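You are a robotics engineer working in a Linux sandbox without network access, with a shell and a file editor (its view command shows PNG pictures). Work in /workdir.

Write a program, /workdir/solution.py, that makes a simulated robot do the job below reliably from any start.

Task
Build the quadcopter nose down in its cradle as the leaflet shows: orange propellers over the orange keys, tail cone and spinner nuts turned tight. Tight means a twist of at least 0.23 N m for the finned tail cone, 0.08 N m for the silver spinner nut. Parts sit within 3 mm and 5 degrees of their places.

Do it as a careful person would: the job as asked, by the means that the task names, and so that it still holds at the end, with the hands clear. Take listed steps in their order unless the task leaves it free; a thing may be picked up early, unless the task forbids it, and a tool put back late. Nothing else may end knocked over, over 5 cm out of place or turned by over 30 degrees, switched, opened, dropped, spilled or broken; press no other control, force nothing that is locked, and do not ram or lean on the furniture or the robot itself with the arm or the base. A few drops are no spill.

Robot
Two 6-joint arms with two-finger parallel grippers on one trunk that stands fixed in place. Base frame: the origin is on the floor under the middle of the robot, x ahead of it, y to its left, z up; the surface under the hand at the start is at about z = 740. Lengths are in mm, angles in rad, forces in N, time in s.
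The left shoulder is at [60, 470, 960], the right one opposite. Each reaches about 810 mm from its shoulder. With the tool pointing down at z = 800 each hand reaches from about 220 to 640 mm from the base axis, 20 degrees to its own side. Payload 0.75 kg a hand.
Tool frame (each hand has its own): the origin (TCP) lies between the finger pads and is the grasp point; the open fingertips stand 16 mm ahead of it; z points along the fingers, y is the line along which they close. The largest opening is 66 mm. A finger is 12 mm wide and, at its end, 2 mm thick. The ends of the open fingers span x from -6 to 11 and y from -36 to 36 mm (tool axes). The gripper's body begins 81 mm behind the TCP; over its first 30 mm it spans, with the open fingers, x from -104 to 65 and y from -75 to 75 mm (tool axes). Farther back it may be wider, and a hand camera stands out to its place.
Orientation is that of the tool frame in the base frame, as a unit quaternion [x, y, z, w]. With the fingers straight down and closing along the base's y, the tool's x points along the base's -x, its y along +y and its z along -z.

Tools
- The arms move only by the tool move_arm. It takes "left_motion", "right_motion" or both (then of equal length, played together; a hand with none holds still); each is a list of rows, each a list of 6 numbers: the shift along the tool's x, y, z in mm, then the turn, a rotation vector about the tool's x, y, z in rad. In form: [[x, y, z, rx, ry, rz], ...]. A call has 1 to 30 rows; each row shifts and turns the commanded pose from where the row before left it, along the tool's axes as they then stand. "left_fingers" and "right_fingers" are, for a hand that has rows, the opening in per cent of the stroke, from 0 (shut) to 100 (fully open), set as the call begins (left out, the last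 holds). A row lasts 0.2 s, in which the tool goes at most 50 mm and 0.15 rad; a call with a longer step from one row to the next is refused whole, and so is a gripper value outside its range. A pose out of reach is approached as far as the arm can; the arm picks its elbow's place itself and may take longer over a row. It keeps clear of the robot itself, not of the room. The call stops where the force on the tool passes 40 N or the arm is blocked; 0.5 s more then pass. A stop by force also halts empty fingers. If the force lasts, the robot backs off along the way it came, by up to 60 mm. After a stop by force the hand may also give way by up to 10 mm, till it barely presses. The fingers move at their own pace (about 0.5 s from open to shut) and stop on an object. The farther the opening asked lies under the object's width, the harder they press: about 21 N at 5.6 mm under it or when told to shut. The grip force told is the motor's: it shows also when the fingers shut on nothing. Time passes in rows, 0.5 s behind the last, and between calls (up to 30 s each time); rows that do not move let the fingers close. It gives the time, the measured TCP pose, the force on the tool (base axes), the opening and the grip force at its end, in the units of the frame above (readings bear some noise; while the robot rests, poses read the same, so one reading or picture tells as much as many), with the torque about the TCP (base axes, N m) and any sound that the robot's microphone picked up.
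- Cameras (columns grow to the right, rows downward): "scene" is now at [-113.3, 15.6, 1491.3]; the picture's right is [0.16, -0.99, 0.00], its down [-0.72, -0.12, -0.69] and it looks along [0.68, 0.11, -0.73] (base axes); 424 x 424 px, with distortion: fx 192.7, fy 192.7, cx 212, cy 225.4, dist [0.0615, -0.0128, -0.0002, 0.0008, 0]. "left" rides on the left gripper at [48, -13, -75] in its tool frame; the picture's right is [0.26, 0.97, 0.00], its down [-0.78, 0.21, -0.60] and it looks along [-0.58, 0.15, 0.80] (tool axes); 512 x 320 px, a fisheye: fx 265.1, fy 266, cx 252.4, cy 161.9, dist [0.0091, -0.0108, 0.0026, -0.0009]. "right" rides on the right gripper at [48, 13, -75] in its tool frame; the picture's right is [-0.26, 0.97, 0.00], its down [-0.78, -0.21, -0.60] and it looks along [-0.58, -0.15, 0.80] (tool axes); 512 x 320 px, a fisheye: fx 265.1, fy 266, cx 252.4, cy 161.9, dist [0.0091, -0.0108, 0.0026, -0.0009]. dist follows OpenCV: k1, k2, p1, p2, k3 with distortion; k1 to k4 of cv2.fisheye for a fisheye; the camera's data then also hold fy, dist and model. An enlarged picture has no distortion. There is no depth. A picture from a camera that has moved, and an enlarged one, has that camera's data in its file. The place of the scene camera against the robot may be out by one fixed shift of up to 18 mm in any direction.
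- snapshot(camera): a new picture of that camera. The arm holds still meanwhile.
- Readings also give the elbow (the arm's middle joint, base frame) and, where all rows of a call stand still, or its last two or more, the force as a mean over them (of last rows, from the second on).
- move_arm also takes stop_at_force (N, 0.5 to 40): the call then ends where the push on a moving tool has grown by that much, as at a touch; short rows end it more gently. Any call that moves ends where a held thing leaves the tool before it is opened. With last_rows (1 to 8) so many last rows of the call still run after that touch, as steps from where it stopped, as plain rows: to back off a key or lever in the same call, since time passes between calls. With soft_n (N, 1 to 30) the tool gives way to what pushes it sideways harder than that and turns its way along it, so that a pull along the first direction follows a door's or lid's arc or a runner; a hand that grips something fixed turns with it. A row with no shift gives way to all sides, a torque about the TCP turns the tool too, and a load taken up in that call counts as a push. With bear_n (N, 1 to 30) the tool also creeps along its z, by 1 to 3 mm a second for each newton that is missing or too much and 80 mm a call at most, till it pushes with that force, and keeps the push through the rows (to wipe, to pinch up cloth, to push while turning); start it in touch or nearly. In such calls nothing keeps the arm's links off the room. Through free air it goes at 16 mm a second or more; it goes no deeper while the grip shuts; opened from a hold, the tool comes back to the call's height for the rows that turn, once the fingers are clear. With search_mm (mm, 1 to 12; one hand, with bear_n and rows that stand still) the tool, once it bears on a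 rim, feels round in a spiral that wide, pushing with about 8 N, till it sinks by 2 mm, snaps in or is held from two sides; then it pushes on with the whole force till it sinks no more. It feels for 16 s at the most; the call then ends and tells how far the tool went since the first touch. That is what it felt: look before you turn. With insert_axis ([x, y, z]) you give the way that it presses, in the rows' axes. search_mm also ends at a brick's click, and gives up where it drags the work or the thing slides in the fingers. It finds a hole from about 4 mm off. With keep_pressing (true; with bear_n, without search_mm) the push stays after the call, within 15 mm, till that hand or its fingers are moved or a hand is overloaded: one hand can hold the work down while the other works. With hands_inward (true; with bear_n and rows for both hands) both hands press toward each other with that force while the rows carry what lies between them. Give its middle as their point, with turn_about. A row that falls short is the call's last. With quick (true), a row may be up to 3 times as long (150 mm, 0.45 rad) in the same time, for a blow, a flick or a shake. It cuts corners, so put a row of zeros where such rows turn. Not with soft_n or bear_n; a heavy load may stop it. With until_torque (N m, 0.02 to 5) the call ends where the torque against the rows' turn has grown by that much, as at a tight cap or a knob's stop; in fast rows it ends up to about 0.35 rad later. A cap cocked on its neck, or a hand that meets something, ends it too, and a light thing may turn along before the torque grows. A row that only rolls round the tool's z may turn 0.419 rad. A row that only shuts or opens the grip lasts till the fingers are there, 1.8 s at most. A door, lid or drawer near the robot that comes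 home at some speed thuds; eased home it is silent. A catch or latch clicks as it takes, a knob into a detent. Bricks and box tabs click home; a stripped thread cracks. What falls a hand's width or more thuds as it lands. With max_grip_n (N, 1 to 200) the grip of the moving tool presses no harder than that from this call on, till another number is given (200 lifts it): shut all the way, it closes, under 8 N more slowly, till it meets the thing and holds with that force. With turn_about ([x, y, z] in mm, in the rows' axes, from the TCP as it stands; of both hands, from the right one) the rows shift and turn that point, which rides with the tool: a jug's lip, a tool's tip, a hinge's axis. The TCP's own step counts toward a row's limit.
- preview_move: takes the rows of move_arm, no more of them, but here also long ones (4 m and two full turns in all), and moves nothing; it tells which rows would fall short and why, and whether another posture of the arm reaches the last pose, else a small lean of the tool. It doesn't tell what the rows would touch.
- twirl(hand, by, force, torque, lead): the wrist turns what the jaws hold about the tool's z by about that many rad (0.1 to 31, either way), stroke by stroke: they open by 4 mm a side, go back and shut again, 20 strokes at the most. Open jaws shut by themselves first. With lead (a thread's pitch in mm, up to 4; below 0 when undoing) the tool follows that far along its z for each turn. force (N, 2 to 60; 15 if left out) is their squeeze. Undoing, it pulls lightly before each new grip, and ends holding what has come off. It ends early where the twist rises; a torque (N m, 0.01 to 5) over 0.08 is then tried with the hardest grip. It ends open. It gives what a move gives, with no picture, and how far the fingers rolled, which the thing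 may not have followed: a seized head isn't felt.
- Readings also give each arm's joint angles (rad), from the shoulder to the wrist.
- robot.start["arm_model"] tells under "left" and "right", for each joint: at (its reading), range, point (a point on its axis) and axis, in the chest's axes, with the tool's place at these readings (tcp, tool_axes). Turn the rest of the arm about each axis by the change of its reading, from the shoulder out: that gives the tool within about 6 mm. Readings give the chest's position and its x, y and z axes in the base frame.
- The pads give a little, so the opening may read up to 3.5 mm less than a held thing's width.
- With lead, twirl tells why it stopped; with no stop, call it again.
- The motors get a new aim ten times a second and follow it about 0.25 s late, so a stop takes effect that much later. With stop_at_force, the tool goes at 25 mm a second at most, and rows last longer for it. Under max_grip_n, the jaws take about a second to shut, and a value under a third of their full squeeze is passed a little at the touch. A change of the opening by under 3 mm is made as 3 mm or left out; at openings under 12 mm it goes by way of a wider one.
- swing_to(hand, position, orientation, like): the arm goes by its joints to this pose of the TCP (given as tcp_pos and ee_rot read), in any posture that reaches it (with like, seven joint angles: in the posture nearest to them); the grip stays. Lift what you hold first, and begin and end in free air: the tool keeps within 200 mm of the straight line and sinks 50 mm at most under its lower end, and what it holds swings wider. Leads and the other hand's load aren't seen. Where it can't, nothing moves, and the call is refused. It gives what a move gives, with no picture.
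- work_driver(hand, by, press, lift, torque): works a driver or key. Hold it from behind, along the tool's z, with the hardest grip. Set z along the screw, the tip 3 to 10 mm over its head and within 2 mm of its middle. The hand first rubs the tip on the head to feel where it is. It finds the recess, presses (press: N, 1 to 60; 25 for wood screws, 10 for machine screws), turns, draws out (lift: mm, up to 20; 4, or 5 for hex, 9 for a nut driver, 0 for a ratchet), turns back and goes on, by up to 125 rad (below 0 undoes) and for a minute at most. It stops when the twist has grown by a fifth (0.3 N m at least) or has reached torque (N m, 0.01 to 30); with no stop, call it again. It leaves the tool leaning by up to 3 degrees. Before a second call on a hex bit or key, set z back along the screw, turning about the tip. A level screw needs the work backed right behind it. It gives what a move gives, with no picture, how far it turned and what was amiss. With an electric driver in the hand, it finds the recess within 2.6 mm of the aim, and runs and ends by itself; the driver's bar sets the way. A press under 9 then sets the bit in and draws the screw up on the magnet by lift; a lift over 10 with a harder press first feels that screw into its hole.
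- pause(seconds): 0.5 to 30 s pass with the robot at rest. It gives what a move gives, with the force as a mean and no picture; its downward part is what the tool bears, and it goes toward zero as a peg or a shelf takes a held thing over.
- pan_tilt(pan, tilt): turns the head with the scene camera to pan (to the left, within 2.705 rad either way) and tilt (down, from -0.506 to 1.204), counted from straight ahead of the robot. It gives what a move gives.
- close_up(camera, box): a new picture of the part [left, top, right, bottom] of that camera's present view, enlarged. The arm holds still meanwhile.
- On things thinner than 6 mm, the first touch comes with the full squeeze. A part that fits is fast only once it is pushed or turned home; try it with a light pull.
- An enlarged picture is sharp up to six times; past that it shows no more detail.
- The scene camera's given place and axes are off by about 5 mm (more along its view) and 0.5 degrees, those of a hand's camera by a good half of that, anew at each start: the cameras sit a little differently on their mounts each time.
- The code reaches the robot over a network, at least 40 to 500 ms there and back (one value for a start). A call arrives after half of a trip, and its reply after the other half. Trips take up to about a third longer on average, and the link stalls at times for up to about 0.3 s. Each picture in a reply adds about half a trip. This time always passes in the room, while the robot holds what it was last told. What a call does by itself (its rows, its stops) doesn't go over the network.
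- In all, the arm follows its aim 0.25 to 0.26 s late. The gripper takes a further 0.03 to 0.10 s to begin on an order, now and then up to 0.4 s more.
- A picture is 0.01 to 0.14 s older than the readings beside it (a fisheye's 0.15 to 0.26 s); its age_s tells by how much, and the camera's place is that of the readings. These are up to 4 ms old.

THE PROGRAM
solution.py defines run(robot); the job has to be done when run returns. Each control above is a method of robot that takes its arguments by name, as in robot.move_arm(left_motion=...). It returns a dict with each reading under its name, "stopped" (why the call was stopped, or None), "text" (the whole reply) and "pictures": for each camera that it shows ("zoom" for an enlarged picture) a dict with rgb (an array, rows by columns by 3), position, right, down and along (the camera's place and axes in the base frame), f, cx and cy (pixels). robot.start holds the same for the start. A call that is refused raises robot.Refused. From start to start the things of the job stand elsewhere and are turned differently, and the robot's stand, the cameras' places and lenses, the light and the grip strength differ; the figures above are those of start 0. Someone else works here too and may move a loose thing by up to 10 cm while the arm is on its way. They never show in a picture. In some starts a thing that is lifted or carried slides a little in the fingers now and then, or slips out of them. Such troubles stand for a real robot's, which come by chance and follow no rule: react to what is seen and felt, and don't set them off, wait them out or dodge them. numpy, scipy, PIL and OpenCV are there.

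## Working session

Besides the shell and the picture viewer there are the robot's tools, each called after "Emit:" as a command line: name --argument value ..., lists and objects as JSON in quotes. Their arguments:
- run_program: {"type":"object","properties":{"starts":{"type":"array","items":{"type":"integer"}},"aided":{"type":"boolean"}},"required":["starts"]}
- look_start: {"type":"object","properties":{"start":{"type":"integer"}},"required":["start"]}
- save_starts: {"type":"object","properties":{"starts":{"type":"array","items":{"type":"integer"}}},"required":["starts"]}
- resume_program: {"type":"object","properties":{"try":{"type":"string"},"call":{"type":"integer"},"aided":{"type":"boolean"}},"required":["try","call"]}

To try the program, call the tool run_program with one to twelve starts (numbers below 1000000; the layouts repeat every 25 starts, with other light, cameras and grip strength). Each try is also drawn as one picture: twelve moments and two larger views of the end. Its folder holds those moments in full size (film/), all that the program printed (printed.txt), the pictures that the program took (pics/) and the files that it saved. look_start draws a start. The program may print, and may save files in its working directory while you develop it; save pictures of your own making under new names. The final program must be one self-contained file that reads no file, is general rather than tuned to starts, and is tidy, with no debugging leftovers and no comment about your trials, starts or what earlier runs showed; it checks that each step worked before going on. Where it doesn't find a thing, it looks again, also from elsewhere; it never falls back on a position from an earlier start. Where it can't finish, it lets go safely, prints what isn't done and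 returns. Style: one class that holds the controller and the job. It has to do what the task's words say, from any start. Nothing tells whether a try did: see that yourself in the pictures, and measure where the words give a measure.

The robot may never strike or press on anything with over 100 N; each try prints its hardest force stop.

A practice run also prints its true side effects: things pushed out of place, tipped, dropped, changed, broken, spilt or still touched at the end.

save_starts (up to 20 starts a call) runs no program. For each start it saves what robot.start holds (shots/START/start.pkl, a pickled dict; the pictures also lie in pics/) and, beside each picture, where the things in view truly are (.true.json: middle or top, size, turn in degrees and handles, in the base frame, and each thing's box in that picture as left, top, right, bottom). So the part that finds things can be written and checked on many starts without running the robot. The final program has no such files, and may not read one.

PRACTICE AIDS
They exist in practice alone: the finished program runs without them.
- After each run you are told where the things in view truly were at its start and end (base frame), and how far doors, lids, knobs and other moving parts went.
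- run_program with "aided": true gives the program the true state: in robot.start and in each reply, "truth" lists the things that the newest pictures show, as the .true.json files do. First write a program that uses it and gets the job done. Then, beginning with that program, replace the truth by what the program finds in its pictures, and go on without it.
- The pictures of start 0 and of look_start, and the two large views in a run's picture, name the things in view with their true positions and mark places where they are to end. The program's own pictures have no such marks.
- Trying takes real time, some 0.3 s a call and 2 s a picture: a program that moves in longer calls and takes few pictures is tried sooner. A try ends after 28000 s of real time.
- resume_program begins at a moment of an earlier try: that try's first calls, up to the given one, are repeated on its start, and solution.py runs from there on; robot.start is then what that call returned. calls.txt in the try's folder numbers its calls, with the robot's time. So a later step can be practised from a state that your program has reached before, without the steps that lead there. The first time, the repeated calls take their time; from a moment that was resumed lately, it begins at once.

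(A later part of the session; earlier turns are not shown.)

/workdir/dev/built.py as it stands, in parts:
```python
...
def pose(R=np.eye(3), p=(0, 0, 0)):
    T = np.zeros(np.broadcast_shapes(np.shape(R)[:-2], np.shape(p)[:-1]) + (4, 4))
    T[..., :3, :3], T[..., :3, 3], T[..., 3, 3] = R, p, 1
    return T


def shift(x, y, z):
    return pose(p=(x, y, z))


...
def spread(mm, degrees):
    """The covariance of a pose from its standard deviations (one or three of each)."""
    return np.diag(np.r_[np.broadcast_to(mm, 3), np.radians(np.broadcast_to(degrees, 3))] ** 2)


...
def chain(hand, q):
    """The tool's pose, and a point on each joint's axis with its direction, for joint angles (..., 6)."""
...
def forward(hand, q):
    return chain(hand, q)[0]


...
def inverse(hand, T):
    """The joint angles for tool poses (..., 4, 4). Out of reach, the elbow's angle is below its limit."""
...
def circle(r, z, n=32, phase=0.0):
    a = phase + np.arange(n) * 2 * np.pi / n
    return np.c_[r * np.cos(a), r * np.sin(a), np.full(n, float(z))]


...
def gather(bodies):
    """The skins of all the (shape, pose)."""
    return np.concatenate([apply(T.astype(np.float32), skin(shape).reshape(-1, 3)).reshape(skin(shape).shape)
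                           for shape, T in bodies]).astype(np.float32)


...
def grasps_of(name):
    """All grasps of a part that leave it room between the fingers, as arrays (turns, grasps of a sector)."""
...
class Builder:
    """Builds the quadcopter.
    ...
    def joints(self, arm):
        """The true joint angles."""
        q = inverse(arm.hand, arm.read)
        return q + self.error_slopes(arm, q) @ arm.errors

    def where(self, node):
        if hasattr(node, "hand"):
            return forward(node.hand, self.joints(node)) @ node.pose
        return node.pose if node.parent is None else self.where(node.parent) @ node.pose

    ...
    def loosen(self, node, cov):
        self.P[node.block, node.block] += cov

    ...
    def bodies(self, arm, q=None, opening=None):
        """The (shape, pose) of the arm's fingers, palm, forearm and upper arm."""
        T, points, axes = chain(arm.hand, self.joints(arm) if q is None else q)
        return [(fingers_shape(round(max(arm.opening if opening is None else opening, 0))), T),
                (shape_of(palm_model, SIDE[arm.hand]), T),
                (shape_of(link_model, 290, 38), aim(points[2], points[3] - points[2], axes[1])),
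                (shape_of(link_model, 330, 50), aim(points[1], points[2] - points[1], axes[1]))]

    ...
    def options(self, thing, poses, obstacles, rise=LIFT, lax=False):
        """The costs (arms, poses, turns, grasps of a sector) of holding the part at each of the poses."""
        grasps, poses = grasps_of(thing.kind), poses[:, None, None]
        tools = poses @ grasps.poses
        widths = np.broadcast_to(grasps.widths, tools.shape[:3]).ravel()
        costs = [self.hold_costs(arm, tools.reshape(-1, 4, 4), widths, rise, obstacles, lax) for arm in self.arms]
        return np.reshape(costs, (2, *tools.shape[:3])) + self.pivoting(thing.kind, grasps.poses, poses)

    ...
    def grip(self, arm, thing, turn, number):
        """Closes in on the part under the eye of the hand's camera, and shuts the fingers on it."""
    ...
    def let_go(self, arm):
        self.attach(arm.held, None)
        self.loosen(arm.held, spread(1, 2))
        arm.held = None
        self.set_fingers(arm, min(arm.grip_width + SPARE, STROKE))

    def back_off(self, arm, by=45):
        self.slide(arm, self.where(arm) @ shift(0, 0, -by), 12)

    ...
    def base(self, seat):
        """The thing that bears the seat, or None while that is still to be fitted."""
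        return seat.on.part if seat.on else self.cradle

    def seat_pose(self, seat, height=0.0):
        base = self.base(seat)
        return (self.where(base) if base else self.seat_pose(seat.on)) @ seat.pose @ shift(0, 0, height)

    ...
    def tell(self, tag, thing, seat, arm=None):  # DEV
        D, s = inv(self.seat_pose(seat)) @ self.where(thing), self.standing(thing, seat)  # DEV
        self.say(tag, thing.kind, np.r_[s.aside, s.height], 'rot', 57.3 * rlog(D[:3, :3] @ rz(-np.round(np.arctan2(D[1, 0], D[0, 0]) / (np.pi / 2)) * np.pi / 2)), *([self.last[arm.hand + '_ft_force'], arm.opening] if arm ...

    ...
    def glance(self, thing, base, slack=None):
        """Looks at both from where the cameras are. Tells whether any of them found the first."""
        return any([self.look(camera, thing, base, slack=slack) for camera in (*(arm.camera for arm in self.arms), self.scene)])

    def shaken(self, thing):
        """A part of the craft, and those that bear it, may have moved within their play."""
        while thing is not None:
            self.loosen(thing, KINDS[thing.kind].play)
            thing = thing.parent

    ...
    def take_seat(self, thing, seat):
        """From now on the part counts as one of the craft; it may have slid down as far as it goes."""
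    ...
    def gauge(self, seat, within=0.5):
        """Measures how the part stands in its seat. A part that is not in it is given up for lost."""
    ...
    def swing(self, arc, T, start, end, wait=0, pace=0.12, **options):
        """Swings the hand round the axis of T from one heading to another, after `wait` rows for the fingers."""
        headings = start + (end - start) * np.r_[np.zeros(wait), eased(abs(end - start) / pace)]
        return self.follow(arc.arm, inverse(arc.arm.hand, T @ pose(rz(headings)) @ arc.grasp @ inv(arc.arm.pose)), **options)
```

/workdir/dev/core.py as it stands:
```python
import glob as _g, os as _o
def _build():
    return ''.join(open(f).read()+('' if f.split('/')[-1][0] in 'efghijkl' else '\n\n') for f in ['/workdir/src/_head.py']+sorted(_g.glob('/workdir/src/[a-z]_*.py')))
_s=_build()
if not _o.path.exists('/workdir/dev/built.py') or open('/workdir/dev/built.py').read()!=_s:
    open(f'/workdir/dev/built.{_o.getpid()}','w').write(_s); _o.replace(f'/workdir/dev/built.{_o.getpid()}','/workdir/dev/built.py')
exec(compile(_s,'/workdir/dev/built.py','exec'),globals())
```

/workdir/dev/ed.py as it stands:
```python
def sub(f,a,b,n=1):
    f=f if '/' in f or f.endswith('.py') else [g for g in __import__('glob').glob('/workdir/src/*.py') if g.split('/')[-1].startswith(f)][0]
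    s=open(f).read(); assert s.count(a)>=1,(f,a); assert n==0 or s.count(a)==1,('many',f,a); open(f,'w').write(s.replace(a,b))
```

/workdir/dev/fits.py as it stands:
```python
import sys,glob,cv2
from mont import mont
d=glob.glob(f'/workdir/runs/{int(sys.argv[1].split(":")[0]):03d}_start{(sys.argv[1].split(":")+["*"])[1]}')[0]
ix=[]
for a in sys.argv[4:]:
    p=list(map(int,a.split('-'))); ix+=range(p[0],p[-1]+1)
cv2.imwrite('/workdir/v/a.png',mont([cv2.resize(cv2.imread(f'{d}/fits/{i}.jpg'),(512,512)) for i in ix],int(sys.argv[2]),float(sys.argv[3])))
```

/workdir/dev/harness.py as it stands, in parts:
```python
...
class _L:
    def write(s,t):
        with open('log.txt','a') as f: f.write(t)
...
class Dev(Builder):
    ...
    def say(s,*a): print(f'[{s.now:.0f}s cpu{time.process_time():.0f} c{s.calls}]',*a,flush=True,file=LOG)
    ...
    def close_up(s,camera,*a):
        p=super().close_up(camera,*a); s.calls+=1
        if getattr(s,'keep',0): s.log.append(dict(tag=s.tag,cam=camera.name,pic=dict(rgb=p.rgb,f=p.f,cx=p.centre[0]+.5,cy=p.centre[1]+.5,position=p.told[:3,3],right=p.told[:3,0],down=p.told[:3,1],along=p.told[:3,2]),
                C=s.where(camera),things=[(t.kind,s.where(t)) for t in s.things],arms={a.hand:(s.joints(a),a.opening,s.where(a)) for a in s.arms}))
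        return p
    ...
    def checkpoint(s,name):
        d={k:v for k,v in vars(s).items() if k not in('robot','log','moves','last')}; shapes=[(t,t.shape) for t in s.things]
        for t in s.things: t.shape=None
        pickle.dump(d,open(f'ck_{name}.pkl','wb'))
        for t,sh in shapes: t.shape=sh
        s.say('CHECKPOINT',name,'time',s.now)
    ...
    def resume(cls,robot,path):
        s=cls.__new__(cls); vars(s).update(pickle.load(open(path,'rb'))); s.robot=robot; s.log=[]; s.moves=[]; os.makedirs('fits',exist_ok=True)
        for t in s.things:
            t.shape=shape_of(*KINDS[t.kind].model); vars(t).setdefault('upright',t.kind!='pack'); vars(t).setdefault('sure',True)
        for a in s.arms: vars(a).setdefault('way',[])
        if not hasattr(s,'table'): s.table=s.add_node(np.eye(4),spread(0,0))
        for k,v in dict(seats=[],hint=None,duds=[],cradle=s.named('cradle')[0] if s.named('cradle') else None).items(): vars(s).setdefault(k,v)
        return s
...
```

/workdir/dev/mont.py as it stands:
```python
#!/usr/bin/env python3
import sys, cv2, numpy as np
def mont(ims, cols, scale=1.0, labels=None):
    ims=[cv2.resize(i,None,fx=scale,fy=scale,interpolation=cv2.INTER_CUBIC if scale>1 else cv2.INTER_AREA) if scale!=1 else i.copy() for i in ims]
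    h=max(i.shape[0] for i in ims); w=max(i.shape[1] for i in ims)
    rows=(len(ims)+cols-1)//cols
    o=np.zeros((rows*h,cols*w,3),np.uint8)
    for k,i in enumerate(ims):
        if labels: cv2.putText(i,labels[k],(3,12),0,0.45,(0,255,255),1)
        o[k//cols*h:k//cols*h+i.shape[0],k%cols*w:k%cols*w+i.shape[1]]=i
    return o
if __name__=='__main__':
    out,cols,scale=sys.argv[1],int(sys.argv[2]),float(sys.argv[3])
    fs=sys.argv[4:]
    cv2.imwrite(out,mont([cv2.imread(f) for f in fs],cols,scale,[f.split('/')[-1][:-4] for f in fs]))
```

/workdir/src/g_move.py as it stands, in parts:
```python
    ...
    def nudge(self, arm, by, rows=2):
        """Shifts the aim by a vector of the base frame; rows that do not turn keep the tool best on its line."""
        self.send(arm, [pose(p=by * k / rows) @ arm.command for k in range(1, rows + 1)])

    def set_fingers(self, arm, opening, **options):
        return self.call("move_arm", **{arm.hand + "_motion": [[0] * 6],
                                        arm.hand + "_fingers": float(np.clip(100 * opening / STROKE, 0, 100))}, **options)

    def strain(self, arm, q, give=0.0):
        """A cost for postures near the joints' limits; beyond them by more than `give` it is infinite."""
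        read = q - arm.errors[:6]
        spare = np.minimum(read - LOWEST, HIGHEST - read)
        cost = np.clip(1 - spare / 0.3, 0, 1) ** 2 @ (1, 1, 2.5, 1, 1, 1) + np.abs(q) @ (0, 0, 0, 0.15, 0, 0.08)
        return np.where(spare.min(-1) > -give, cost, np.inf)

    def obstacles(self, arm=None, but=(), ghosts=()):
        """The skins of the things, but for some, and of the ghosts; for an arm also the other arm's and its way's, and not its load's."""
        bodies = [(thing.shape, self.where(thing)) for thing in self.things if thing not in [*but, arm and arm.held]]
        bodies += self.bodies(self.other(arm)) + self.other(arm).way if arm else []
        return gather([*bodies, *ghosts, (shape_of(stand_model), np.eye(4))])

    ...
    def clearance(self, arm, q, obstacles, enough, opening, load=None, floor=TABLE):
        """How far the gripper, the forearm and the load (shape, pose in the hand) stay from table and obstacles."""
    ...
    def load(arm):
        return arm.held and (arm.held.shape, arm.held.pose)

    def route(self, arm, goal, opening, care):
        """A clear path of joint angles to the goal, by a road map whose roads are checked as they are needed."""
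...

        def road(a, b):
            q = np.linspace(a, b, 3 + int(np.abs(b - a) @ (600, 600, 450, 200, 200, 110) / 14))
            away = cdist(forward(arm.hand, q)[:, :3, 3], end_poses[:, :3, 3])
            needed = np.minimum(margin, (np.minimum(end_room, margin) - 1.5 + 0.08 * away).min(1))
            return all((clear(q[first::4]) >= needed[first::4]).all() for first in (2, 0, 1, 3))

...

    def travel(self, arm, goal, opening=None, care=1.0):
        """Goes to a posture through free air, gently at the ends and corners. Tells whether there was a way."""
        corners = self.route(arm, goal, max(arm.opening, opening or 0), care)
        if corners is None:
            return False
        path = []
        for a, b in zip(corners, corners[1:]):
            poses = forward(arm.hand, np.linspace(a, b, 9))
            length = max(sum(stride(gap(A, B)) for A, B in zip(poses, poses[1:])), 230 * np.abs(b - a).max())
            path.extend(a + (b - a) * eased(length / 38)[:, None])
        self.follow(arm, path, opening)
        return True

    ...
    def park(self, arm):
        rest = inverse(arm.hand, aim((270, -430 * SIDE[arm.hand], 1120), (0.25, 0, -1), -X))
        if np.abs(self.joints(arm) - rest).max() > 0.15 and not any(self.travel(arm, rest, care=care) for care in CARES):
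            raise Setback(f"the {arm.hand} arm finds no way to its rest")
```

```bash
cd /workdir; python - <<'EOF'
import sys; sys.path.insert(0,'dev')
from ed import sub
s=open('src/g_move.py').read()
a=s.index('        def road(a, b):'); b=s.index('    def travel(')
s=s[:a]+'''        def snag(a, b):
            q = np.linspace(a, b, 4 + int(np.abs(b - a) @ (600, 600, 450, 200, 200, 110) / 14))
            away = cdist(forward(arm.hand, q)[:, :3, 3], end_poses[:, :3, 3])
            needed = np.minimum(margin, (np.minimum(end_room, margin) - 1.5 + 0.08 * away).min(1))
            for first in (2, 0, 1, 3):
                if (lack := needed[first::4] - clear(q[first::4])).max() > 0:
                    return q[first::4][lack.argmax()]
            return None

        if np.isinf(self.strain(arm, goal, GIVE)):
            return None
        if snag(*ends) is None:
            return ends
        raised = [shift(0, 0, up) @ T @ shift(0, 0, -back) for T in end_poses
                  for up, back in itertools.product((0, 40, 90, 160, 240), (0, 50, 110))]
        raised += [shift(*aside, up) @ T for T in end_poses for up, far in ((0, 45), (10, 100), (170, 100))
                   for aside in circle(far, 0, 8)[:, :2]]
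        drawn_in = [q - (outward, back, -back / 2, 0, 0, 0) for q in ends
                    for outward, back in itertools.product((0.25, 0.6), (0, 0.35, 0.7))]
        between = ends[0] + self.rng.uniform(0, 1, (90, 1)) * (ends[1] - ends[0])
        stops = np.vstack([inverse(arm.hand, np.array(raised)), drawn_in,
                           between + self.rng.normal(size=(90, 6)) * 0.3 - (0.1, 0.3, 0.2, 0, 0, 0)])
        stops = stops[np.isfinite(self.strain(arm, stops))]
        stops = np.vstack([ends, stops[clear(stops) >= min(margin, end_room.min() + 5)]])
        scale, checked = np.array([3, 3, 2, 1, 1, 0.7]), set()
        spans = cdist(stops * scale, stops * scale) + 1e-6
        lengths = spans ** 1.1 + 0.25
        for _ in range(round(100 / care)):
            before, way = dijkstra(lengths, indices=1, return_predecessors=True)[1], [0]
            while way[-1] > 1 or len(way) == 1:
                way.append(before[way[-1]])
            if way[-1] < 0:
                return None
            for a, b in zip(way, way[1:]):
                if (a, b) not in checked and (q := snag(stops[a], stops[b])) is not None:
                    squares = np.square((stops - q) * scale).sum(1)[:, None]
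                    along = (squares - squares.T + spans ** 2) / (2 * spans)
                    passing = squares - along ** 2 + (along - along.clip(0, spans)) ** 2
                    lengths += 0.5 * np.exp(-passing / 0.15) * (lengths > 0)      # roads that pass near by are suspect
                    lengths[a, b] = lengths[b, a] = 0
                    break
                checked.add((a, b))
            else:
                return stops[way]
        return None

'''+s[b:]
open('src/g_move.py','w').write(s)
EOF
cat > /tmp/t.py <<'EOF'
import sys; sys.path.insert(0,'/workdir/dev')
from harness import *
b=Dev.resume(None,'/workdir/runs/040_start0/ck_fail.pkl'); L,R=b.arms
h,q,o=b.last_goal
for care in (1,)*10:
    t=time.time(); r=Builder.route(b,L,q,o,care); print(None if r is None else (len(r),np.abs(np.diff(r,axis=0)).max(1).sum().round(1)),round(time.time()-t,2))
EOF
OPENBLAS_NUM_THREADS=1 python /tmp/t.py | tail -30
```

```text
(5, np.float64(2.6)) 0.92
(4, np.float64(2.5)) 0.36
(4, np.float64(2.6)) 0.5
(5, np.float64(2.6)) 0.29
(5, np.float64(2.4)) 0.31
(5, np.float64(2.3)) 0.41
(4, np.float64(2.3)) 0.29
(4, np.float64(2.6)) 0.3
(5, np.float64(2.6)) 0.48
(4, np.float64(2.3)) 0.25
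```

Emit:
resume_program --try "034_start0" --call 219 --aided true

```text
start 0: the program ran to its end; ended at 379 s after 86 calls; force stops 0; side effects: tq tail is still touched; picture: runs/041_start0/film.png
truly, at the start (base frame, mm): keyed fuselage middle [483.0, -61.0, 832.0], turned -90.0 degrees; green slim pack middle [548.0, 71.0, 770.0], turned 57.0 degrees; round controller middle [372.0, 56.0, 753.0], turned -172.0 degrees; motor wing middle [306.0, 296.0, 775.0], turned -82.0 degrees; orange propeller middle [353.0, -62.0, 761.0], turned -70.0 degrees; motor wing middle [594.0, 470.0, 777.0], turned 45.0 degrees; white propeller middle [354.0, -169.0, 761.0], turned -70.0 degrees; motor wing middle [513.0, 271.0, 775.0], turned -178.0 degrees; orange propeller middle [403.0, -62.0, 761.0], turned -70.0 degrees; motor wing middle [542.0, 173.0, 775.0], turned 101.0 degrees; white propeller middle [404.0, -169.0, 761.0], turned -70.0 degrees; finned tail cone middle [676.0, -133.0, 775.0], turned -110.0 degrees; silver spinner nut middle [599.0, -335.0, 749.0], turned -121.0 degrees; silver spinner nut middle [319.0, 125.0, 749.0], turned -112.0 degrees; silver spinner nut middle [400.0, -314.0, 749.0], turned 31.0 degrees; silver spinner nut middle [413.0, -254.0, 755.0], turned -63.0 degrees
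truly, at the end (base frame, mm): keyed fuselage middle [440.0, 150.0, 838.0], turned 89.0 degrees; round controller middle [440.0, 152.0, 929.0], turned -91.0 degrees; motor wing middle [306.0, 296.0, 775.0], turned -82.0 degrees; orange propeller middle [353.0, -62.0, 761.0], turned -70.0 degrees; motor wing middle [594.0, 470.0, 777.0], turned 45.0 degrees; white propeller middle [354.0, -169.0, 761.0], turned -70.0 degrees; motor wing middle [513.0, 271.0, 775.0], turned -178.0 degrees; orange propeller middle [403.0, -62.0, 761.0], turned -70.0 degrees; motor wing middle [542.0, 173.0, 775.0], turned 101.0 degrees; white propeller middle [404.0, -169.0, 761.0], turned -70.0 degrees; finned tail cone middle [439.0, 152.0, 962.0], turned -136.0 degrees; silver spinner nut middle [599.0, -335.0, 749.0], turned -121.0 degrees; silver spinner nut middle [319.0, 125.0, 749.0], turned -112.0 degrees; silver spinner nut middle [413.0, -254.0, 755.0], turned -63.0 degrees; leaflet middle [750.0, 170.0, 873.0], turned -84.0 degrees; wing holder middle [448.0, 454.0, 755.0], turned -91.0 degrees
left [3.1 0.  9. ] [0.42 0.74 0.52] [-2.85 -5.17  7.42]
```

```bash
cd /workdir; cat > dev/log.sh <<'EOF'
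#!/bin/bash
# log.sh RUNGLOB [all]
for f in /workdir/runs/$1*/log.txt; do echo "== $f"; if [ -n "$2" ]; then cat $f; else grep -v "^ *File\|^    \|  fit " $f; fi | cut -c1-${W:-190}; done
EOF
chmod +x dev/log.sh; dev/log.sh 041
```

```text
== /workdir/runs/041_start0/log.txt
[280s cpu4 c221] pick_for cone [inf 1.2] [0.01 0.29] [ inf 6.63]
[290s cpu4 c228] grip cone width 55.5 53.0 [-1.08 -1.35  0.03 -0.05 -1.02 -0.54]
[292s cpu5 c230] fetch right inf False
[292s cpu5 c230]   swap 3.527924874073309 relay inf
[326s cpu7 c248] grip cone width 55.5 54.7 [ 0.36 -0.49 -0.07  0.31  0.8  -0.2 ]
[328s cpu7 c252] fetch left 2.457765699371969 False
[355s cpu10 c270] lined cone [-3.78 -0.77 37.06] rot [ 0.16 -0.71 -0.03] [-3.7, 5.3, 3.0] 54.7
[355s cpu10 c270] CHECKPOINT cone_up time 354.8
[359s cpu11 c277]    land cone [-4.11  0.03 21.1 ] rot [ 0.01 -0.06  0.52] [-1.6, 5.6, 4.0] 54.7
[361s cpu11 c279]    land cone [-2.85 -0.   23.27] rot [-0.07  0.13  0.37] [-4.2, 7.2, 5.8] 54.7
[363s cpu11 c281]    land cone [-2.99 -0.88 22.52] rot [ 0.16 -0.06  0.19] [-2.1, 3.0, 2.4] 54.7
[365s cpu11 c283]    land cone [-3.47 -0.7  24.02] rot [0.25 0.13 0.54] [-5.2, 10.0, 6.2] 54.7
[369s cpu11 c287]    lower left 0.6 lag 0.6
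[369s cpu11 c292] sunk cone [-0.1   0.06 11.76] rot [0.14 0.12 0.23] [-1.9, 3.9, 3.7] 54.7
[369s cpu11 c293] [([440.0, 150.0, 838.0], 90.0, 0, [752.0, 924.0]), ([440.0, 149.0, 971.0], -135.0, 0, [936.0, 1006.0])]
[377s cpu11 c299]    lower left 6.5 lag 8.6
[377s cpu12 c304] sunk cone [-0.11 -0.17  3.59] rot [-0.05  0.18  0.31] [-8.4, 10.8, 19.7] 54.7
[377s cpu12 c305] [([440.0, 150.0, 838.0], 89.0, 1, [751.0, 925.0]), ([439.0, 152.0, 962.0], -136.0, 1, [926.0, 998.0])]
[377s cpu12 c305] CHECKPOINT cone_in time 377.1
```

```bash
cd /workdir; dev/log.sh 041 all | sed -n 18,75p; python - <<'EOF'
import pickle,numpy as np
np.set_printoptions(precision=1,suppress=True,linewidth=200)
for m in pickle.load(open('/workdir/runs/041_start0/moves.pkl','rb'))[-14:]:
    print(m['hand'],m['rows'],'miss',1e3*(m['want']-m['q']),'lead',1e3*(m['cmd']-m['want']),'last',1e3*m['last'])
print(m['q'].round(3)*10)
EOF
```

```text
[328s cpu7 c252]   fit 118 left cone q0.89 n264 d1.5/-0.3 r0.4
[328s cpu7 c252] fetch left 2.457765699371969 False
[342s cpu8 c255]   fit 119 left cone q0.86 n313 d0.1/-0.1 r0.1
[342s cpu8 c256]   fit 120 left fuselage q0.74 n320 d0.4/0.8 r0.2
[342s cpu8 c257]   fit 121 left cone q0.85 n305 d0.1/-0.1 r0.1
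[342s cpu8 c258]   fit 122 right fuselage q0.80 n382 d0.3/-0.1 r0.2
[342s cpu8 c259]   fit 123 right cone q0.89 n57 d0.3/-0.0 r0.1
[342s cpu9 c260]   fit 124 scene fuselage q0.85 n185 d0.1/0.2 r0.1
[342s cpu9 c261]   fit 125 scene cone q0.84 n299 d0.7/-4.2 r0.2
[346s cpu9 c263]   fit 126 right cone q0.76 n400 d1.9/-0.5 r0.4
[346s cpu9 c264]   fit 127 right fuselage q0.83 n359 d0.5/0.8 r0.1
[350s cpu9 c266]   fit 128 right cone q0.83 n400 d1.4/-0.3 r0.2
[350s cpu9 c267]   fit 129 right fuselage q0.75 n400 d0.5/0.0 r0.3
[355s cpu10 c269]   fit 130 right cone q0.78 n358 d0.9/-0.9 r0.1
[355s cpu10 c270]   fit 131 right fuselage q0.80 n385 d0.5/0.3 r0.1
[355s cpu10 c270] lined cone [-3.78 -0.77 37.06] rot [ 0.16 -0.71 -0.03] [-3.7, 5.3, 3.0] 54.7
[355s cpu10 c270] CHECKPOINT cone_up time 354.8
[356s cpu10 c272]   fit 132 left cone q0.83 n302 d0.9/-0.8 r0.3
[356s cpu10 c273]   fit 133 left fuselage q0.78 n353 d0.2/0.3 r0.1
[356s cpu10 c274]   fit 134 right cone q0.76 n392 d0.5/-0.8 r0.2
[356s cpu10 c275]   fit 135 right fuselage q0.79 n378 d0.2/0.0 r0.0
[356s cpu10 c276]   fit 136 scene cone q0.86 n156 d0.3/-1.9 r0.1
[359s cpu11 c277]    land cone [-4.11  0.03 21.1 ] rot [ 0.01 -0.06  0.52] [-1.6, 5.6, 4.0] 54.7
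[361s cpu11 c279]    land cone [-2.85 -0.   23.27] rot [-0.07  0.13  0.37] [-4.2, 7.2, 5.8] 54.7
[363s cpu11 c281]    land cone [-2.99 -0.88 22.52] rot [ 0.16 -0.06  0.19] [-2.1, 3.0, 2.4] 54.7
[365s cpu11 c283]    land cone [-3.47 -0.7  24.02] rot [0.25 0.13 0.54] [-5.2, 10.0, 6.2] 54.7
[369s cpu11 c287]    lower left 0.6 lag 0.6
[369s cpu11 c288]   fit 137 left cone q0.84 n309 d0.3/-0.5 r0.2
[369s cpu11 c289]   fit 138 left fuselage q0.84 n380 d0.1/0.0 r0.2
[369s cpu11 c290]   fit 139 right cone q0.73 n400 d0.2/-0.6 r0.1
[369s cpu11 c291]   fit 140 right fuselage q0.85 n294 d0.2/0.1 r0.2
[369s cpu11 c292]   fit 141 scene cone q0.85 n144 d0.1/-1.2 r0.1
[369s cpu11 c292] sunk cone [-0.1   0.06 11.76] rot [0.14 0.12 0.23] [-1.9, 3.9, 3.7] 54.7
[369s cpu11 c293] [([440.0, 150.0, 838.0], 90.0, 0, [752.0, 924.0]), ([440.0, 149.0, 971.0], -135.0, 0, [936.0, 1006.0])]
[377s cpu11 c299]    lower left 6.5 lag 8.6
[377s cpu11 c300]   fit 142 left cone q0.84 n309 d0.3/-0.5 r0.2
[377s cpu12 c301]   fit 143 left fuselage q0.81 n380 d0.6/-0.1 r1.3
[377s cpu12 c302]   fit 144 right cone q0.70 n400 d0.4/-0.4 r0.1
[377s cpu12 c303]   fit 145 right fuselage q0.85 n262 d0.2/0.2 r0.2
[377s cpu12 c304]   fit 146 scene cone q0.85 n143 d0.1/-1.5 r0.1
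[377s cpu12 c304] sunk cone [-0.11 -0.17  3.59] rot [-0.05  0.18  0.31] [-8.4, 10.8, 19.7] 54.7
[377s cpu12 c305] [([440.0, 150.0, 838.0], 89.0, 1, [751.0, 925.0]), ([439.0, 152.0, 962.0], -136.0, 1, [926.0, 998.0])]
[377s cpu12 c305] CHECKPOINT cone_in time 377.1
left 1 miss [-2.3  0.1 -0.2  4.3 -4.7 -2.4] lead [ -7.7 -13.3 -19.4  -8.4  -2.1  -4.9] last [-2.8  0.   0.  -0.7 -8.6 -3. ]
right 4 miss [-2.4 -1.4 -4.6  0.7  3.   5.7] lead [ -6.7 -30.9  -8.6  -2.5   4.3  -6.6] last [ -5.9 -25.8   9.4  -0.4  17.3  -0.5]
left 58 miss [ 7.4 -1.2 -3.6  4.3 -6.6  1. ] lead [  3.5   2.8 -22.4   4.3   3.9   8. ] last [ 4.8 11.9 -1.9 15.2 11.2 13.3]
right 6 miss [ 0.8  1.  -5.7  0.1  3.  -3.1] lead [  0.3  -7.1 -25.6  -4.8   4.6   5.3] last [ 19.   15.8 -29.6 -19.5   8.1  29.2]
right 13 miss [ 5.2 -6.3  8.  -5.2 -7.   4. ] lead [ -7.5  -7.8 -10.5   5.3  -2.6  -5.5] last [ -5.    1.7   1.8  13.3  -3.6 -38.8]
right 19 miss [  2.3  10.5  -8.8   0.7   2.5 -10. ] lead [  1.1 -11.2 -26.   -9.3   6.1   4.7] last [  7.1   3.1  -3.9 -21.6   3.   40.7]
left 2 miss [ 4.2 -1.1  1.3  6.4 -0.8 -3.1] lead [  6.    2.3 -23.4  -3.3   1.2  -5.6] last [  3.6   8.8  -2.1  -1.8   0.5 -10.9]
left 3 miss [ 7.3 -5.   3.  -1.8 -1.4  1.1] lead [  7.4   1.9 -22.9   6.1   1.4  -6.6] last [ 2.   6.9 -3.   2.2  3.4 -3.5]
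left 2 miss [ 3.  -7.3 -2.  -1.8  1.8 -1. ] lead [  9.3 -25.6  -7.    4.1  -4.9   8.1] last [  3.6 -13.2   5.4   0.4  -5.6   5.4]
left 2 miss [ 5.9  3.4 -0.8  0.4  3.9 -0. ] lead [  9.9  -0.5 -22.2  -1.7   1.2  -6.3] last [ 1.5  7.  -5.1 -2.2  5.6 -5.3]
left 2 miss [ 2.9 -5.7 -0.8 -3.   5.5 -3.7] lead [ 11.2 -27.8  -7.8   5.1  -3.9   7.8] last [ 2.9 -9.   3.6  1.5 -2.9  4.8]
left 2 miss [ 6.9 -1.6  0.8  2.5 -4.3 -0.2] lead [ 11.9   0.  -22.5  -1.9   3.   -6.6] last [ 1.5  7.8 -4.5 -2.8  7.5 -6.6]
left 2 miss [ 2.9 -2.8 -2.   3.3  4.9  5.7] lead [ 13.4 -29.9  -8.    4.3  -2.4   6.6] last [  3.5 -11.5   4.4   2.5  -7.    4.8]
left 2 miss [ 6.7  3.4 -2.  -1.4 -1.5  3.7] lead [ 14.   -0.8 -22.5   4.1   2.   -6.2] last [ 1.4  9.3 -5.1  0.4  7.2 -1.9]
[ 4.   7.9 19.6 23.9 18.7  3.3]
```

```bash
cd /workdir; ls runs/041_start0/film | tail -4; cat > /tmp/t.py <<'EOF'
import sys; sys.path.insert(0,'/workdir/dev')
from harness import *
b=Dev.resume(None,'/workdir/runs/041_start0/ck_cone_in.pkl'); L,R=b.arms
print(b.where(L),b.where(R)); print(chain('left',b.joints(L))[1]); print(chain('right',b.joints(R))[1])
for t in b.things:
    if t is not L.held: print(t.kind,b.clearance(L,b.joints(L)[None],gather([(t.shape,b.where(t))]),40,L.opening),end='; ')
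print(b.clearance(L,b.joints(L)[None],gather(b.bodies(R)),40,L.opening))
EOF
OPENBLAS_NUM_THREADS=1 python /tmp/t.py; python dev/fits.py 041 3 0.7 132-137
```

```text
08_342s.png
09_360s.png
10_360s.png
11_379s.png
[[ -0.14  -0.97   0.22 447.17]
 [  0.51  -0.26  -0.82 161.42]
 [  0.85  -0.01   0.53 934.92]
 [  0.     0.     0.     1.  ]] [[ -0.6   -0.1    0.79 362.  ]
 [  0.22   0.93   0.29 142.35]
 [ -0.77   0.34  -0.54 989.97]
 [  0.     0.     0.     1.  ]]
[[  60.    470.    960.  ]
 [  60.    470.    960.  ]
 [ 305.64  366.62 1110.25]
 [ 403.66  325.37  829.73]
 [ 403.66  325.37  829.73]
 [ 403.66  325.37  829.73]]
[[  60.   -470.    960.  ]
 [  60.   -470.    960.  ]
 [ 128.68 -205.11 1096.81]
 [ 203.97   85.29 1097.71]
 [ 203.97   85.29 1097.71]
 [ 203.97   85.29 1097.71]]
fuselage [1.74]; pack [11.96]; controller [5.24]; wing [29.97]; orange propeller [29.97]; wing [29.97]; white propeller [29.97]; wing [29.97]; orange propeller [29.97]; wing [29.97]; white propeller [29.97]; nut [29.97]; nut [29.97]; nut [29.97]; nut [29.97]; cradle [5.04]; leaflet [29.97]; tray [29.97]; [29.97]
```

View /workdir/v/a.png

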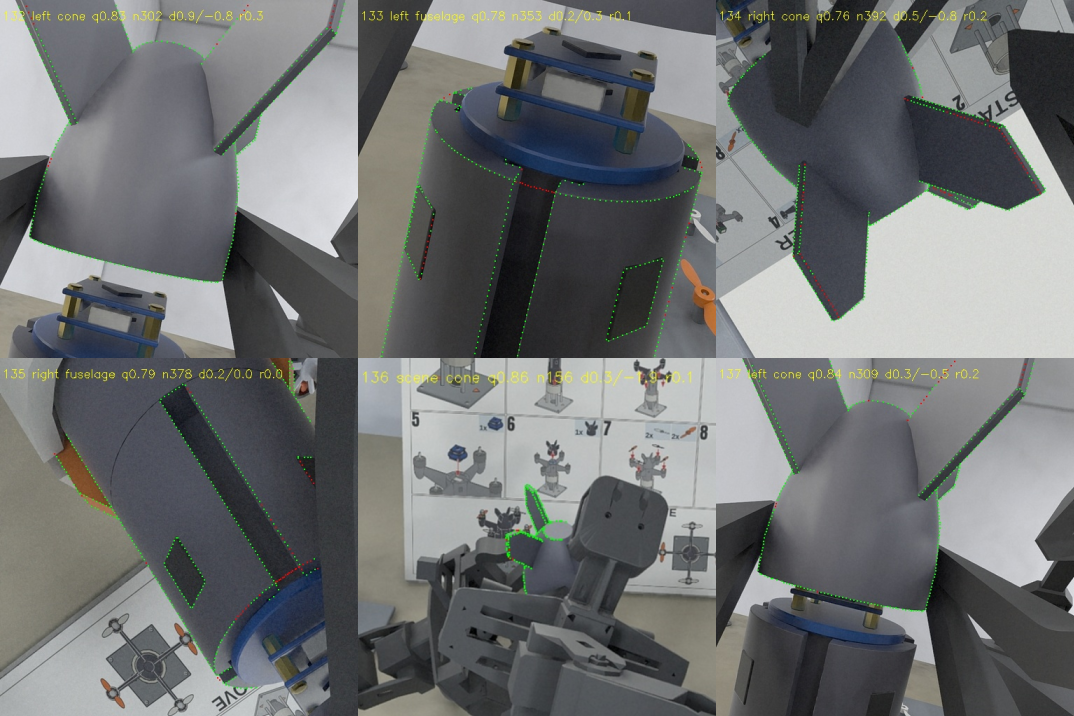

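```bash
cd /workdir; python - <<'EOF'
import sys; sys.path.insert(0,'dev')
from ed import sub
sub('h_plan','''        stations = inverse(arm.hand, np.array([tools, tools @ shift(0, 0, -20), tools @ shift(0, 0, -45),
                                               shift(0, 0, rise) @ tools]))
''','''        heights = np.linspace(rise, 0, int(np.ceil(rise / 20)), endpoint=False)
        stations = inverse(arm.hand, np.array([*(tools @ shift(0, 0, -back) for back in (0, 20, 45)),
                                               *(shift(0, 0, height) @ tools for height in heights)]))
''')
sub('h_plan','0.6 * (1 + tools[:, 2, 2])\n','np.interp(tools[:, 2, 2], (-1, 0, 1), (0, 0.6, 3.5))\n')
sub('h_plan','zip(stations, (0.5, 3, 6, 4))','zip(stations, (0.5, 3, 6, *(0.5 + heights / 15).clip(0, 4)))')
EOF
cat > solution.py <<'EOF'
import sys; sys.path.insert(0,'/workdir/dev')
from harness import *
@guarded
def run(robot,box):
    b=Dev.resume(robot,'/workdir/runs/041_start0/ck_cone_in.pkl'); box.append(b); L,R=b.arms; b.verbose=0
    def truth(arm,*ks):
        b.calls+=1; return [(t['centre'],t['yaw'],t['tilt'],t['foot_top_z']) for t in robot.close_up(camera=arm.hand,box=[100,0,420,320])['truth'] if any(k in t['name'] for k in ks)]
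    seat=b.seats[1]; p=L.held
    b.nudge(L,9*Z,3); b.let_go(L); b.take_seat(p,seat); b.back_off(L); L.way=[]; b.say(truth(R,'cone','fuse'))
    b.gauge(seat,.3); b.park(L); b.park(R); b.checkpoint('cone_on')
    g=grasps_of('cone')
    for s in range(5):
        poses=b.where(p)@pose(rz(-.13*np.arange(13)))
        costs=np.maximum.accumulate(b.options(p,poses,b.obstacles(but=[p]),0)+g.costs,axis=1)
        worth=np.arange(13)[:,None,None]*.6-costs
        side,steps,turn,number=np.unravel_index(worth.argmax(),worth.shape); arm=b.arms[side]
        b.say('stroke',arm.hand,steps,costs[side,steps,turn,number],g.poses[turn,number][:3,2],g.widths[number])
        b.grip(arm,p,turn,number); T=b.seat_pose(seat); G=inv(T)@b.where(arm); arc=SimpleNamespace(arm=arm,grasp=G)
        for k in range(0,steps,3):
            r=b.swing(arc,T@shift(0,0,-1),-.13*k,-.13*min(k+3,steps),free=False)
            b.say(gap(T,b.where(arm)@inv(G))*[1,1,1,57.3,57.3,57.3],r[arm.hand+'_ft_force'],r[arm.hand+'_wrist_torque'],arm.opening,truth(arm,'cone','fuse'))
        b.set_fingers(arm,66); b.back_off(arm); p.pose=p.pose@pose(rz(-.13*steps)); b.loosen(p,spread((.3,.3,.5),(1,1,15))); b.shaken(b.base(seat)); b.glance(p,b.base(seat)); b.tell('after',p,seat)
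        b.checkpoint(f'cone{s}')
EOF
```

```text
(no output)
```

Emit:
resume_program --try "041_start0" --call 305 --aided true

```text
start 0: the program ran to its end; ended at 437 s after 41 calls; force stops 0; side effects: tq tail is still touched; picture: runs/042_start0/film.png
truly, at the start (base frame, mm): keyed fuselage middle [483.0, -61.0, 832.0], turned -90.0 degrees; green slim pack middle [548.0, 71.0, 770.0], turned 57.0 degrees; round controller middle [372.0, 56.0, 753.0], turned -172.0 degrees; motor wing middle [306.0, 296.0, 775.0], turned -82.0 degrees; orange propeller middle [353.0, -62.0, 761.0], turned -70.0 degrees; motor wing middle [594.0, 470.0, 777.0], turned 45.0 degrees; white propeller middle [354.0, -169.0, 761.0], turned -70.0 degrees; motor wing middle [513.0, 271.0, 775.0], turned -178.0 degrees; orange propeller middle [403.0, -62.0, 761.0], turned -70.0 degrees; motor wing middle [542.0, 173.0, 775.0], turned 101.0 degrees; white propeller middle [404.0, -169.0, 761.0], turned -70.0 degrees; finned tail cone middle [676.0, -133.0, 775.0], turned -110.0 degrees; silver spinner nut middle [599.0, -335.0, 749.0], turned -121.0 degrees; silver spinner nut middle [319.0, 125.0, 749.0], turned -112.0 degrees; silver spinner nut middle [400.0, -314.0, 749.0], turned 31.0 degrees; silver spinner nut middle [413.0, -254.0, 755.0], turned -63.0 degrees
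truly, at the end (base frame, mm): keyed fuselage middle [440.0, 150.0, 838.0], turned 89.0 degrees; round controller middle [440.0, 149.0, 929.0], turned -91.0 degrees; motor wing middle [306.0, 296.0, 775.0], turned -82.0 degrees; orange propeller middle [353.0, -62.0, 761.0], turned -70.0 degrees; motor wing middle [594.0, 470.0, 777.0], turned 45.0 degrees; white propeller middle [354.0, -169.0, 761.0], turned -70.0 degrees; motor wing middle [513.0, 271.0, 775.0], turned -178.0 degrees; orange propeller middle [403.0, -62.0, 761.0], turned -70.0 degrees; motor wing middle [542.0, 173.0, 775.0], turned 101.0 degrees; white propeller middle [404.0, -169.0, 761.0], turned -70.0 degrees; finned tail cone middle [440.0, 149.0, 959.0], turned 134.0 degrees; silver spinner nut middle [599.0, -335.0, 749.0], turned -121.0 degrees; silver spinner nut middle [319.0, 125.0, 749.0], turned -112.0 degrees; silver spinner nut middle [400.0, -314.0, 749.0], turned 31.0 degrees; silver spinner nut middle [413.0, -254.0, 755.0], turned -63.0 degrees; leaflet middle [750.0, 170.0, 873.0], turned -84.0 degrees
arm,path,*a,**k)
  File "/workdir/dev/built.py", line 1610, in follow
    reply = self.send(arm, forward(arm.hand, aims), opening, **options)
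  File "/workdir/dev/built.py", line 1598, in send
    raise Setback(f"the {arm.hand} arm was stopped: {reply['stopped']}")
RuntimeError: the left arm was stopped: stopped in row 5 (left hand): the arm was blocked; the commanded pose is now the measured one
```

```bash
cd /workdir; W=250 dev/log.sh 042
```

```text
== /workdir/runs/042_start0/log.txt
[384s cpu1 c309] [([440.0, 150.0, 838.0], 89.0, 1, [752.0, 925.0]), ([439.0, 151.0, 962.0], -136.0, 1, [927.0, 998.0])]
[393s cpu2 c315] gauge True cone [ 0.16 -0.54  2.94] rot [ 0.06  0.13 -0.08]
[402s cpu2 c317] CHECKPOINT cone_on time 402.0
[402s cpu4 c317] stroke left 12 0.07756210320578576 [-0.  0. -1.] 55.5
[412s cpu4 c323] grip cone width 55.5 53.0 [-0.92 -0.04  1.23 -0.21 -0.05 -0.3 ]
[414s cpu4 c325] [  0.38   0.27  -0.52   0.08   0.14 -22.13] [-0.9, 0.6, -2.3] [0.02, -0.03, 0.08] 53.0 [([440.0, 150.0, 838.0], 89.0, 1, [752.0, 924.0]), ([439.0, 151.0, 962.0], -158.0, 1, [926.0, 997.0])]
[415s cpu4 c327] [  0.33   0.38  -1.29   0.06   0.15 -44.47] [-0.6, 0.9, -2.7] [-0.06, -0.11, 0.04] 53.0 [([440.0, 150.0, 838.0], 89.0, 1, [752.0, 925.0]), ([439.0, 151.0, 961.0], -180.0, 1, [925.0, 997.0])]
[417s cpu4 c329] [  0.67  -0.17  -1.89   0.19   0.1  -66.85] [3.0, -1.2, -4.4] [-0.04, -0.15, 0.14] 53.0 [([440.0, 150.0, 838.0], 89.0, 1, [752.0, 925.0]), ([439.0, 151.0, 960.0], 158.0, 1, [924.0, 996.0])]
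[419s cpu4 c331] [  0.61   0.14  -2.83   0.    -0.2  -88.82] [3.0, -3.2, -1.3] [-0.05, 0.11, 0.3] 53.0 [([440.0, 150.0, 838.0], 89.0, 0, [752.0, 924.0]), ([440.0, 151.0, 959.0], 136.0, 0, [924.0, 995.0])]
[422s cpu5 c338] after cone [ 0.08 -0.27  1.57] rot [-0.24  0.12  1.91]
[422s cpu5 c338] CHECKPOINT cone0 time 422.0
[422s cpu6 c338] stroke left 12 0.07047519466667936 [-0. -0. -1.] 55.5
[434s cpu7 c344] grip cone width 55.5 53.0 [ 0.   -0.4   0.8   0.11 -0.27  0.14]
[436s cpu7 c345]    TEXT stops so far: 1 | stopped in row 5 (left hand): the arm was blocked; the commanded pose is now the measured one
[437s cpu7 c346]    TEXT stops so far: 1
Traceback (most recent call last):
RuntimeError: the left arm was stopped: stopped in row 5 (left hand): the arm was blocked; the commanded pose is now the measured one

[437s cpu7 c346] CHECKPOINT fail time 436.6
```

```bash
cd /workdir; cat > solution.py <<'EOF'
import sys; sys.path.insert(0,'/workdir/dev')
from harness import *
@guarded
def run(robot,box):
    b=Dev.resume(robot,'/workdir/runs/042_start0/ck_cone_on.pkl'); box.append(b); L,R=b.arms; b.verbose=0
    def truth(arm,*ks):
        b.calls+=1; return [(t['centre'],t['yaw'],t['foot_top_z']) for t in robot.close_up(camera=arm.hand,box=[100,0,420,320])['truth'] if any(k in t['name'] for k in ks)]
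    seat=b.seats[1]; p=seat.part
    g=grasps_of('cone')
    poses=b.where(p)@pose(rz(-.13*np.arange(17)))
    costs=np.maximum.accumulate(b.options(p,poses,b.obstacles(but=[p]),0)+g.costs,axis=1)
    worth=np.arange(17)[:,None,None]*.6-costs
    side,steps,turn,number=np.unravel_index(worth.argmax(),worth.shape); arm=b.arms[side]
    b.grip(arm,p,turn,number); T=b.seat_pose(seat); G=inv(T)@b.where(arm); arc=SimpleNamespace(arm=arm,grasp=G)
    A=np.radians([0,30,60,70,76,80,83,85,87,89,91,93,95,97,99,101,104,107,110])
    for a,c in zip(A,A[1:]):
        r=b.swing(arc,T@shift(0,0,-min(3*c/1.57,3)),-a,-c,free=False)
        b.say(round(c*57.3),gap(T,b.where(arm)@inv(G))[[2,5]]*[1,57.3],r[arm.hand+'_ft_force'],r[arm.hand+'_wrist_torque'],arm.opening,truth(arm,'cone','fuse'))
    print(r['text'])
EOF
```

```text
(no output)
```

Emit:
resume_program --try "042_start0" --call 317 --aided true

```text
start 0: the program ran to its end; ended at 437 s after 40 calls; force stops 0; side effects: tq tail is still touched; picture: runs/043_start0/film.png
truly, at the start (base frame, mm): keyed fuselage middle [483.0, -61.0, 832.0], turned -90.0 degrees; green slim pack middle [548.0, 71.0, 770.0], turned 57.0 degrees; round controller middle [372.0, 56.0, 753.0], turned -172.0 degrees; motor wing middle [306.0, 296.0, 775.0], turned -82.0 degrees; orange propeller middle [353.0, -62.0, 761.0], turned -70.0 degrees; motor wing middle [594.0, 470.0, 777.0], turned 45.0 degrees; white propeller middle [354.0, -169.0, 761.0], turned -70.0 degrees; motor wing middle [513.0, 271.0, 775.0], turned -178.0 degrees; orange propeller middle [403.0, -62.0, 761.0], turned -70.0 degrees; motor wing middle [542.0, 173.0, 775.0], turned 101.0 degrees; white propeller middle [404.0, -169.0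, 761.0], turned -70.0 degrees; finned tail cone middle [676.0, -133.0, 775.0], turned -110.0 degrees; silver spinner nut middle [599.0, -335.0, 749.0], turned -121.0 degrees; silver spinner nut middle [319.0, 125.0, 749.0], turned -112.0 degrees; silver spinner nut middle [400.0, -314.0, 749.0], turned 31.0 degrees; silver spinner nut middle [413.0, -254.0, 755.0], turned -63.0 degrees
truly, at the end (base frame, mm): keyed fuselage middle [440.0, 150.0, 838.0], turned 89.0 degrees; round controller middle [441.0, 150.0, 929.0], turned -91.0 degrees; motor wing middle [306.0, 296.0, 775.0], turned -82.0 degrees; orange propeller middle [353.0, -62.0, 761.0], turned -70.0 degrees; motor wing middle [594.0, 470.0, 777.0], turned 45.0 degrees; white propeller middle [354.0, -169.0, 761.0], turned -70.0 degrees; motor wing middle [513.0, 271.0, 775.0], turned -178.0 degrees; orange propeller middle [403.0, -62.0, 761.0], turned -70.0 degrees; motor wing middle [542.0, 173.0, 775.0], turned 101.0 degrees; white propeller middle [404.0, -169.0, 761.0], turned -70.0 degrees; finned tail cone middle [440.0, 151.0, 959.0], turned 134.0 degrees; silver spinner nut middle [599.0, -335.0, 749.0], turned -121.0 degrees; silver spinner nut middle [319.0, 125.0, 749.0], turned -112.0 degrees; silver spinner nut middle [400.0, -314.0, 749.0], turned 31.0 degrees; silver spinner nut middle [413.0, -254.0, 755.0], turned -63.0 degrees; leaflet middle [750.0, 170.0, 873.0], turned -84.0 degrees
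arm,path,*a,**k)
  File "/workdir/dev/built.py", line 1610, in follow
    reply = self.send(arm, forward(arm.hand, aims), opening, **options)
  File "/workdir/dev/built.py", line 1598, in send
    raise Setback(f"the {arm.hand} arm was stopped: {reply['stopped']}")
RuntimeError: the left arm was stopped: stopped in row 2 (left hand): the arm was blocked; the commanded pose is now the measured one
```

```bash
cd /workdir; W=250 dev/log.sh 043
```

```text
== /workdir/runs/043_start0/log.txt
[413s cpu4 c323] grip cone width 55.5 53.0 [-0.31 -0.84  0.32 -0.1  -0.4  -0.3 ]
[415s cpu4 c325] 30 [ -0.73 -29.78] [3.0, -2.4, -1.9] [-0.05, -0.17, 0.09] 53.0 [([440.0, 150.0, 838.0], 89.0, [752.0, 925.0]), ([439.0, 151.0, 962.0], -165.0, [926.0, 997.0])]
[417s cpu4 c327] 60 [ -1.93 -59.85] [2.0, -1.8, -1.7] [0.02, -0.07, 0.06] 53.0 [([440.0, 150.0, 838.0], 89.0, [752.0, 925.0]), ([438.0, 151.0, 960.0], 165.0, [925.0, 996.0])]
[418s cpu4 c329] 70 [ -2.32 -69.58] [3.7, -3.4, 0.1] [0.09, 0.04, 0.11] 53.0 [([440.0, 150.0, 838.0], 89.0, [751.0, 925.0]), ([438.0, 151.0, 960.0], 155.0, [924.0, 996.0])]
[420s cpu4 c331] 76 [ -2.44 -75.4 ] [2.1, -0.6, -2.0] [0.08, -0.05, 0.23] 53.0 [([440.0, 150.0, 838.0], 89.0, [751.0, 925.0]), ([438.0, 151.0, 960.0], 149.0, [924.0, 996.0])]
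[421s cpu4 c333] 80 [ -2.54 -79.48] [0.0, 0.3, -2.2] [0.06, -0.06, 0.26] 53.0 [([440.0, 150.0, 838.0], 89.0, [752.0, 925.0]), ([439.0, 151.0, 960.0], 145.0, [924.0, 995.0])]
[422s cpu4 c335] 83 [ -2.66 -82.32] [2.7, -2.4, -0.7] [0.05, -0.01, 0.33] 53.0 [([440.0, 150.0, 838.0], 89.0, [752.0, 925.0]), ([439.0, 151.0, 960.0], 142.0, [924.0, 995.0])]
[424s cpu4 c337] 85 [ -2.76 -84.6 ] [1.4, 0.0, -1.8] [0.06, -0.04, 0.32] 53.0 [([440.0, 150.0, 838.0], 89.0, [751.0, 925.0]), ([439.0, 151.0, 960.0], 140.0, [924.0, 995.0])]
[425s cpu4 c339] 87 [ -2.85 -86.14] [1.6, -0.4, -2.2] [0.1, 0.0, 0.3] 53.0 [([440.0, 150.0, 838.0], 89.0, [752.0, 925.0]), ([439.0, 151.0, 960.0], 138.0, [924.0, 995.0])]
[426s cpu4 c341] 89 [ -2.96 -88.49] [3.7, -2.6, 1.2] [0.14, 0.06, 0.27] 53.0 [([440.0, 150.0, 838.0], 89.0, [752.0, 925.0]), ([439.0, 151.0, 959.0], 136.0, [924.0, 995.0])]
[427s cpu4 c343] 91 [ -3.07 -90.28] [4.3, -3.0, 2.5] [0.12, 0.19, 0.34] 53.0 [([440.0, 150.0, 838.0], 89.0, [751.0, 925.0]), ([439.0, 151.0, 959.0], 134.0, [924.0, 995.0])]
[428s cpu4 c345] 93 [ -2.98 -91.25] [1.9, -1.7, -1.5] [0.1, 0.09, 0.73] 53.0 [([440.0, 150.0, 838.0], 89.0, [752.0, 925.0]), ([439.0, 151.0, 959.0], 134.0, [924.0, 995.0])]
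[430s cpu4 c347] 95 [ -2.76 -92.87] [2.6, -1.5, 0.7] [0.07, 0.23, 0.97] 53.4 [([440.0, 150.0, 838.0], 89.0, [752.0, 925.0]), ([439.0, 151.0, 959.0], 134.0, [924.0, 995.0])]
[431s cpu4 c349] 97 [ -2.77 -93.84] [4.0, -3.0, 4.1] [0.19, 0.41, 1.42] 53.4 [([440.0, 150.0, 838.0], 89.0, [752.0, 925.0]), ([440.0, 151.0, 959.0], 134.0, [924.0, 995.0])]
[432s cpu4 c351] 99 [ -3.11 -96.35] [0.3, -1.7, 1.8] [-0.2, 0.42, 1.02] 54.4 [([440.0, 150.0, 838.0], 89.0, [752.0, 924.0]), ([440.0, 151.0, 959.0], 134.0, [924.0, 995.0])]
[433s cpu4 c353] 101 [ -3.   -96.92] [-1.9, -0.8, -2.8] [-0.21, 0.06, 1.82] 54.4 [([440.0, 150.0, 838.0], 89.0, [752.0, 924.0]), ([440.0, 151.0, 959.0], 134.0, [924.0, 995.0])]
[434s cpu4 c355] 104 [ -3.13 -97.32] [2.7, -5.1, 4.1] [0.53, 0.52, 3.01] 54.4 [([440.0, 150.0, 838.0], 88.0, [752.0, 925.0]), ([440.0, 151.0, 959.0], 134.0, [924.0, 995.0])]
[436s cpu4 c356]    TEXT stops so far: 1 | stopped in row 2 (left hand): the arm was blocked; the commanded pose is now the measured one
[437s cpu4 c357]    TEXT stops so far: 1
Traceback (most recent call last):
RuntimeError: the left arm was stopped: stopped in row 2 (left hand): the arm was blocked; the commanded pose is now the measured one

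[437s cpu4 c357] CHECKPOINT fail time 436.8
```

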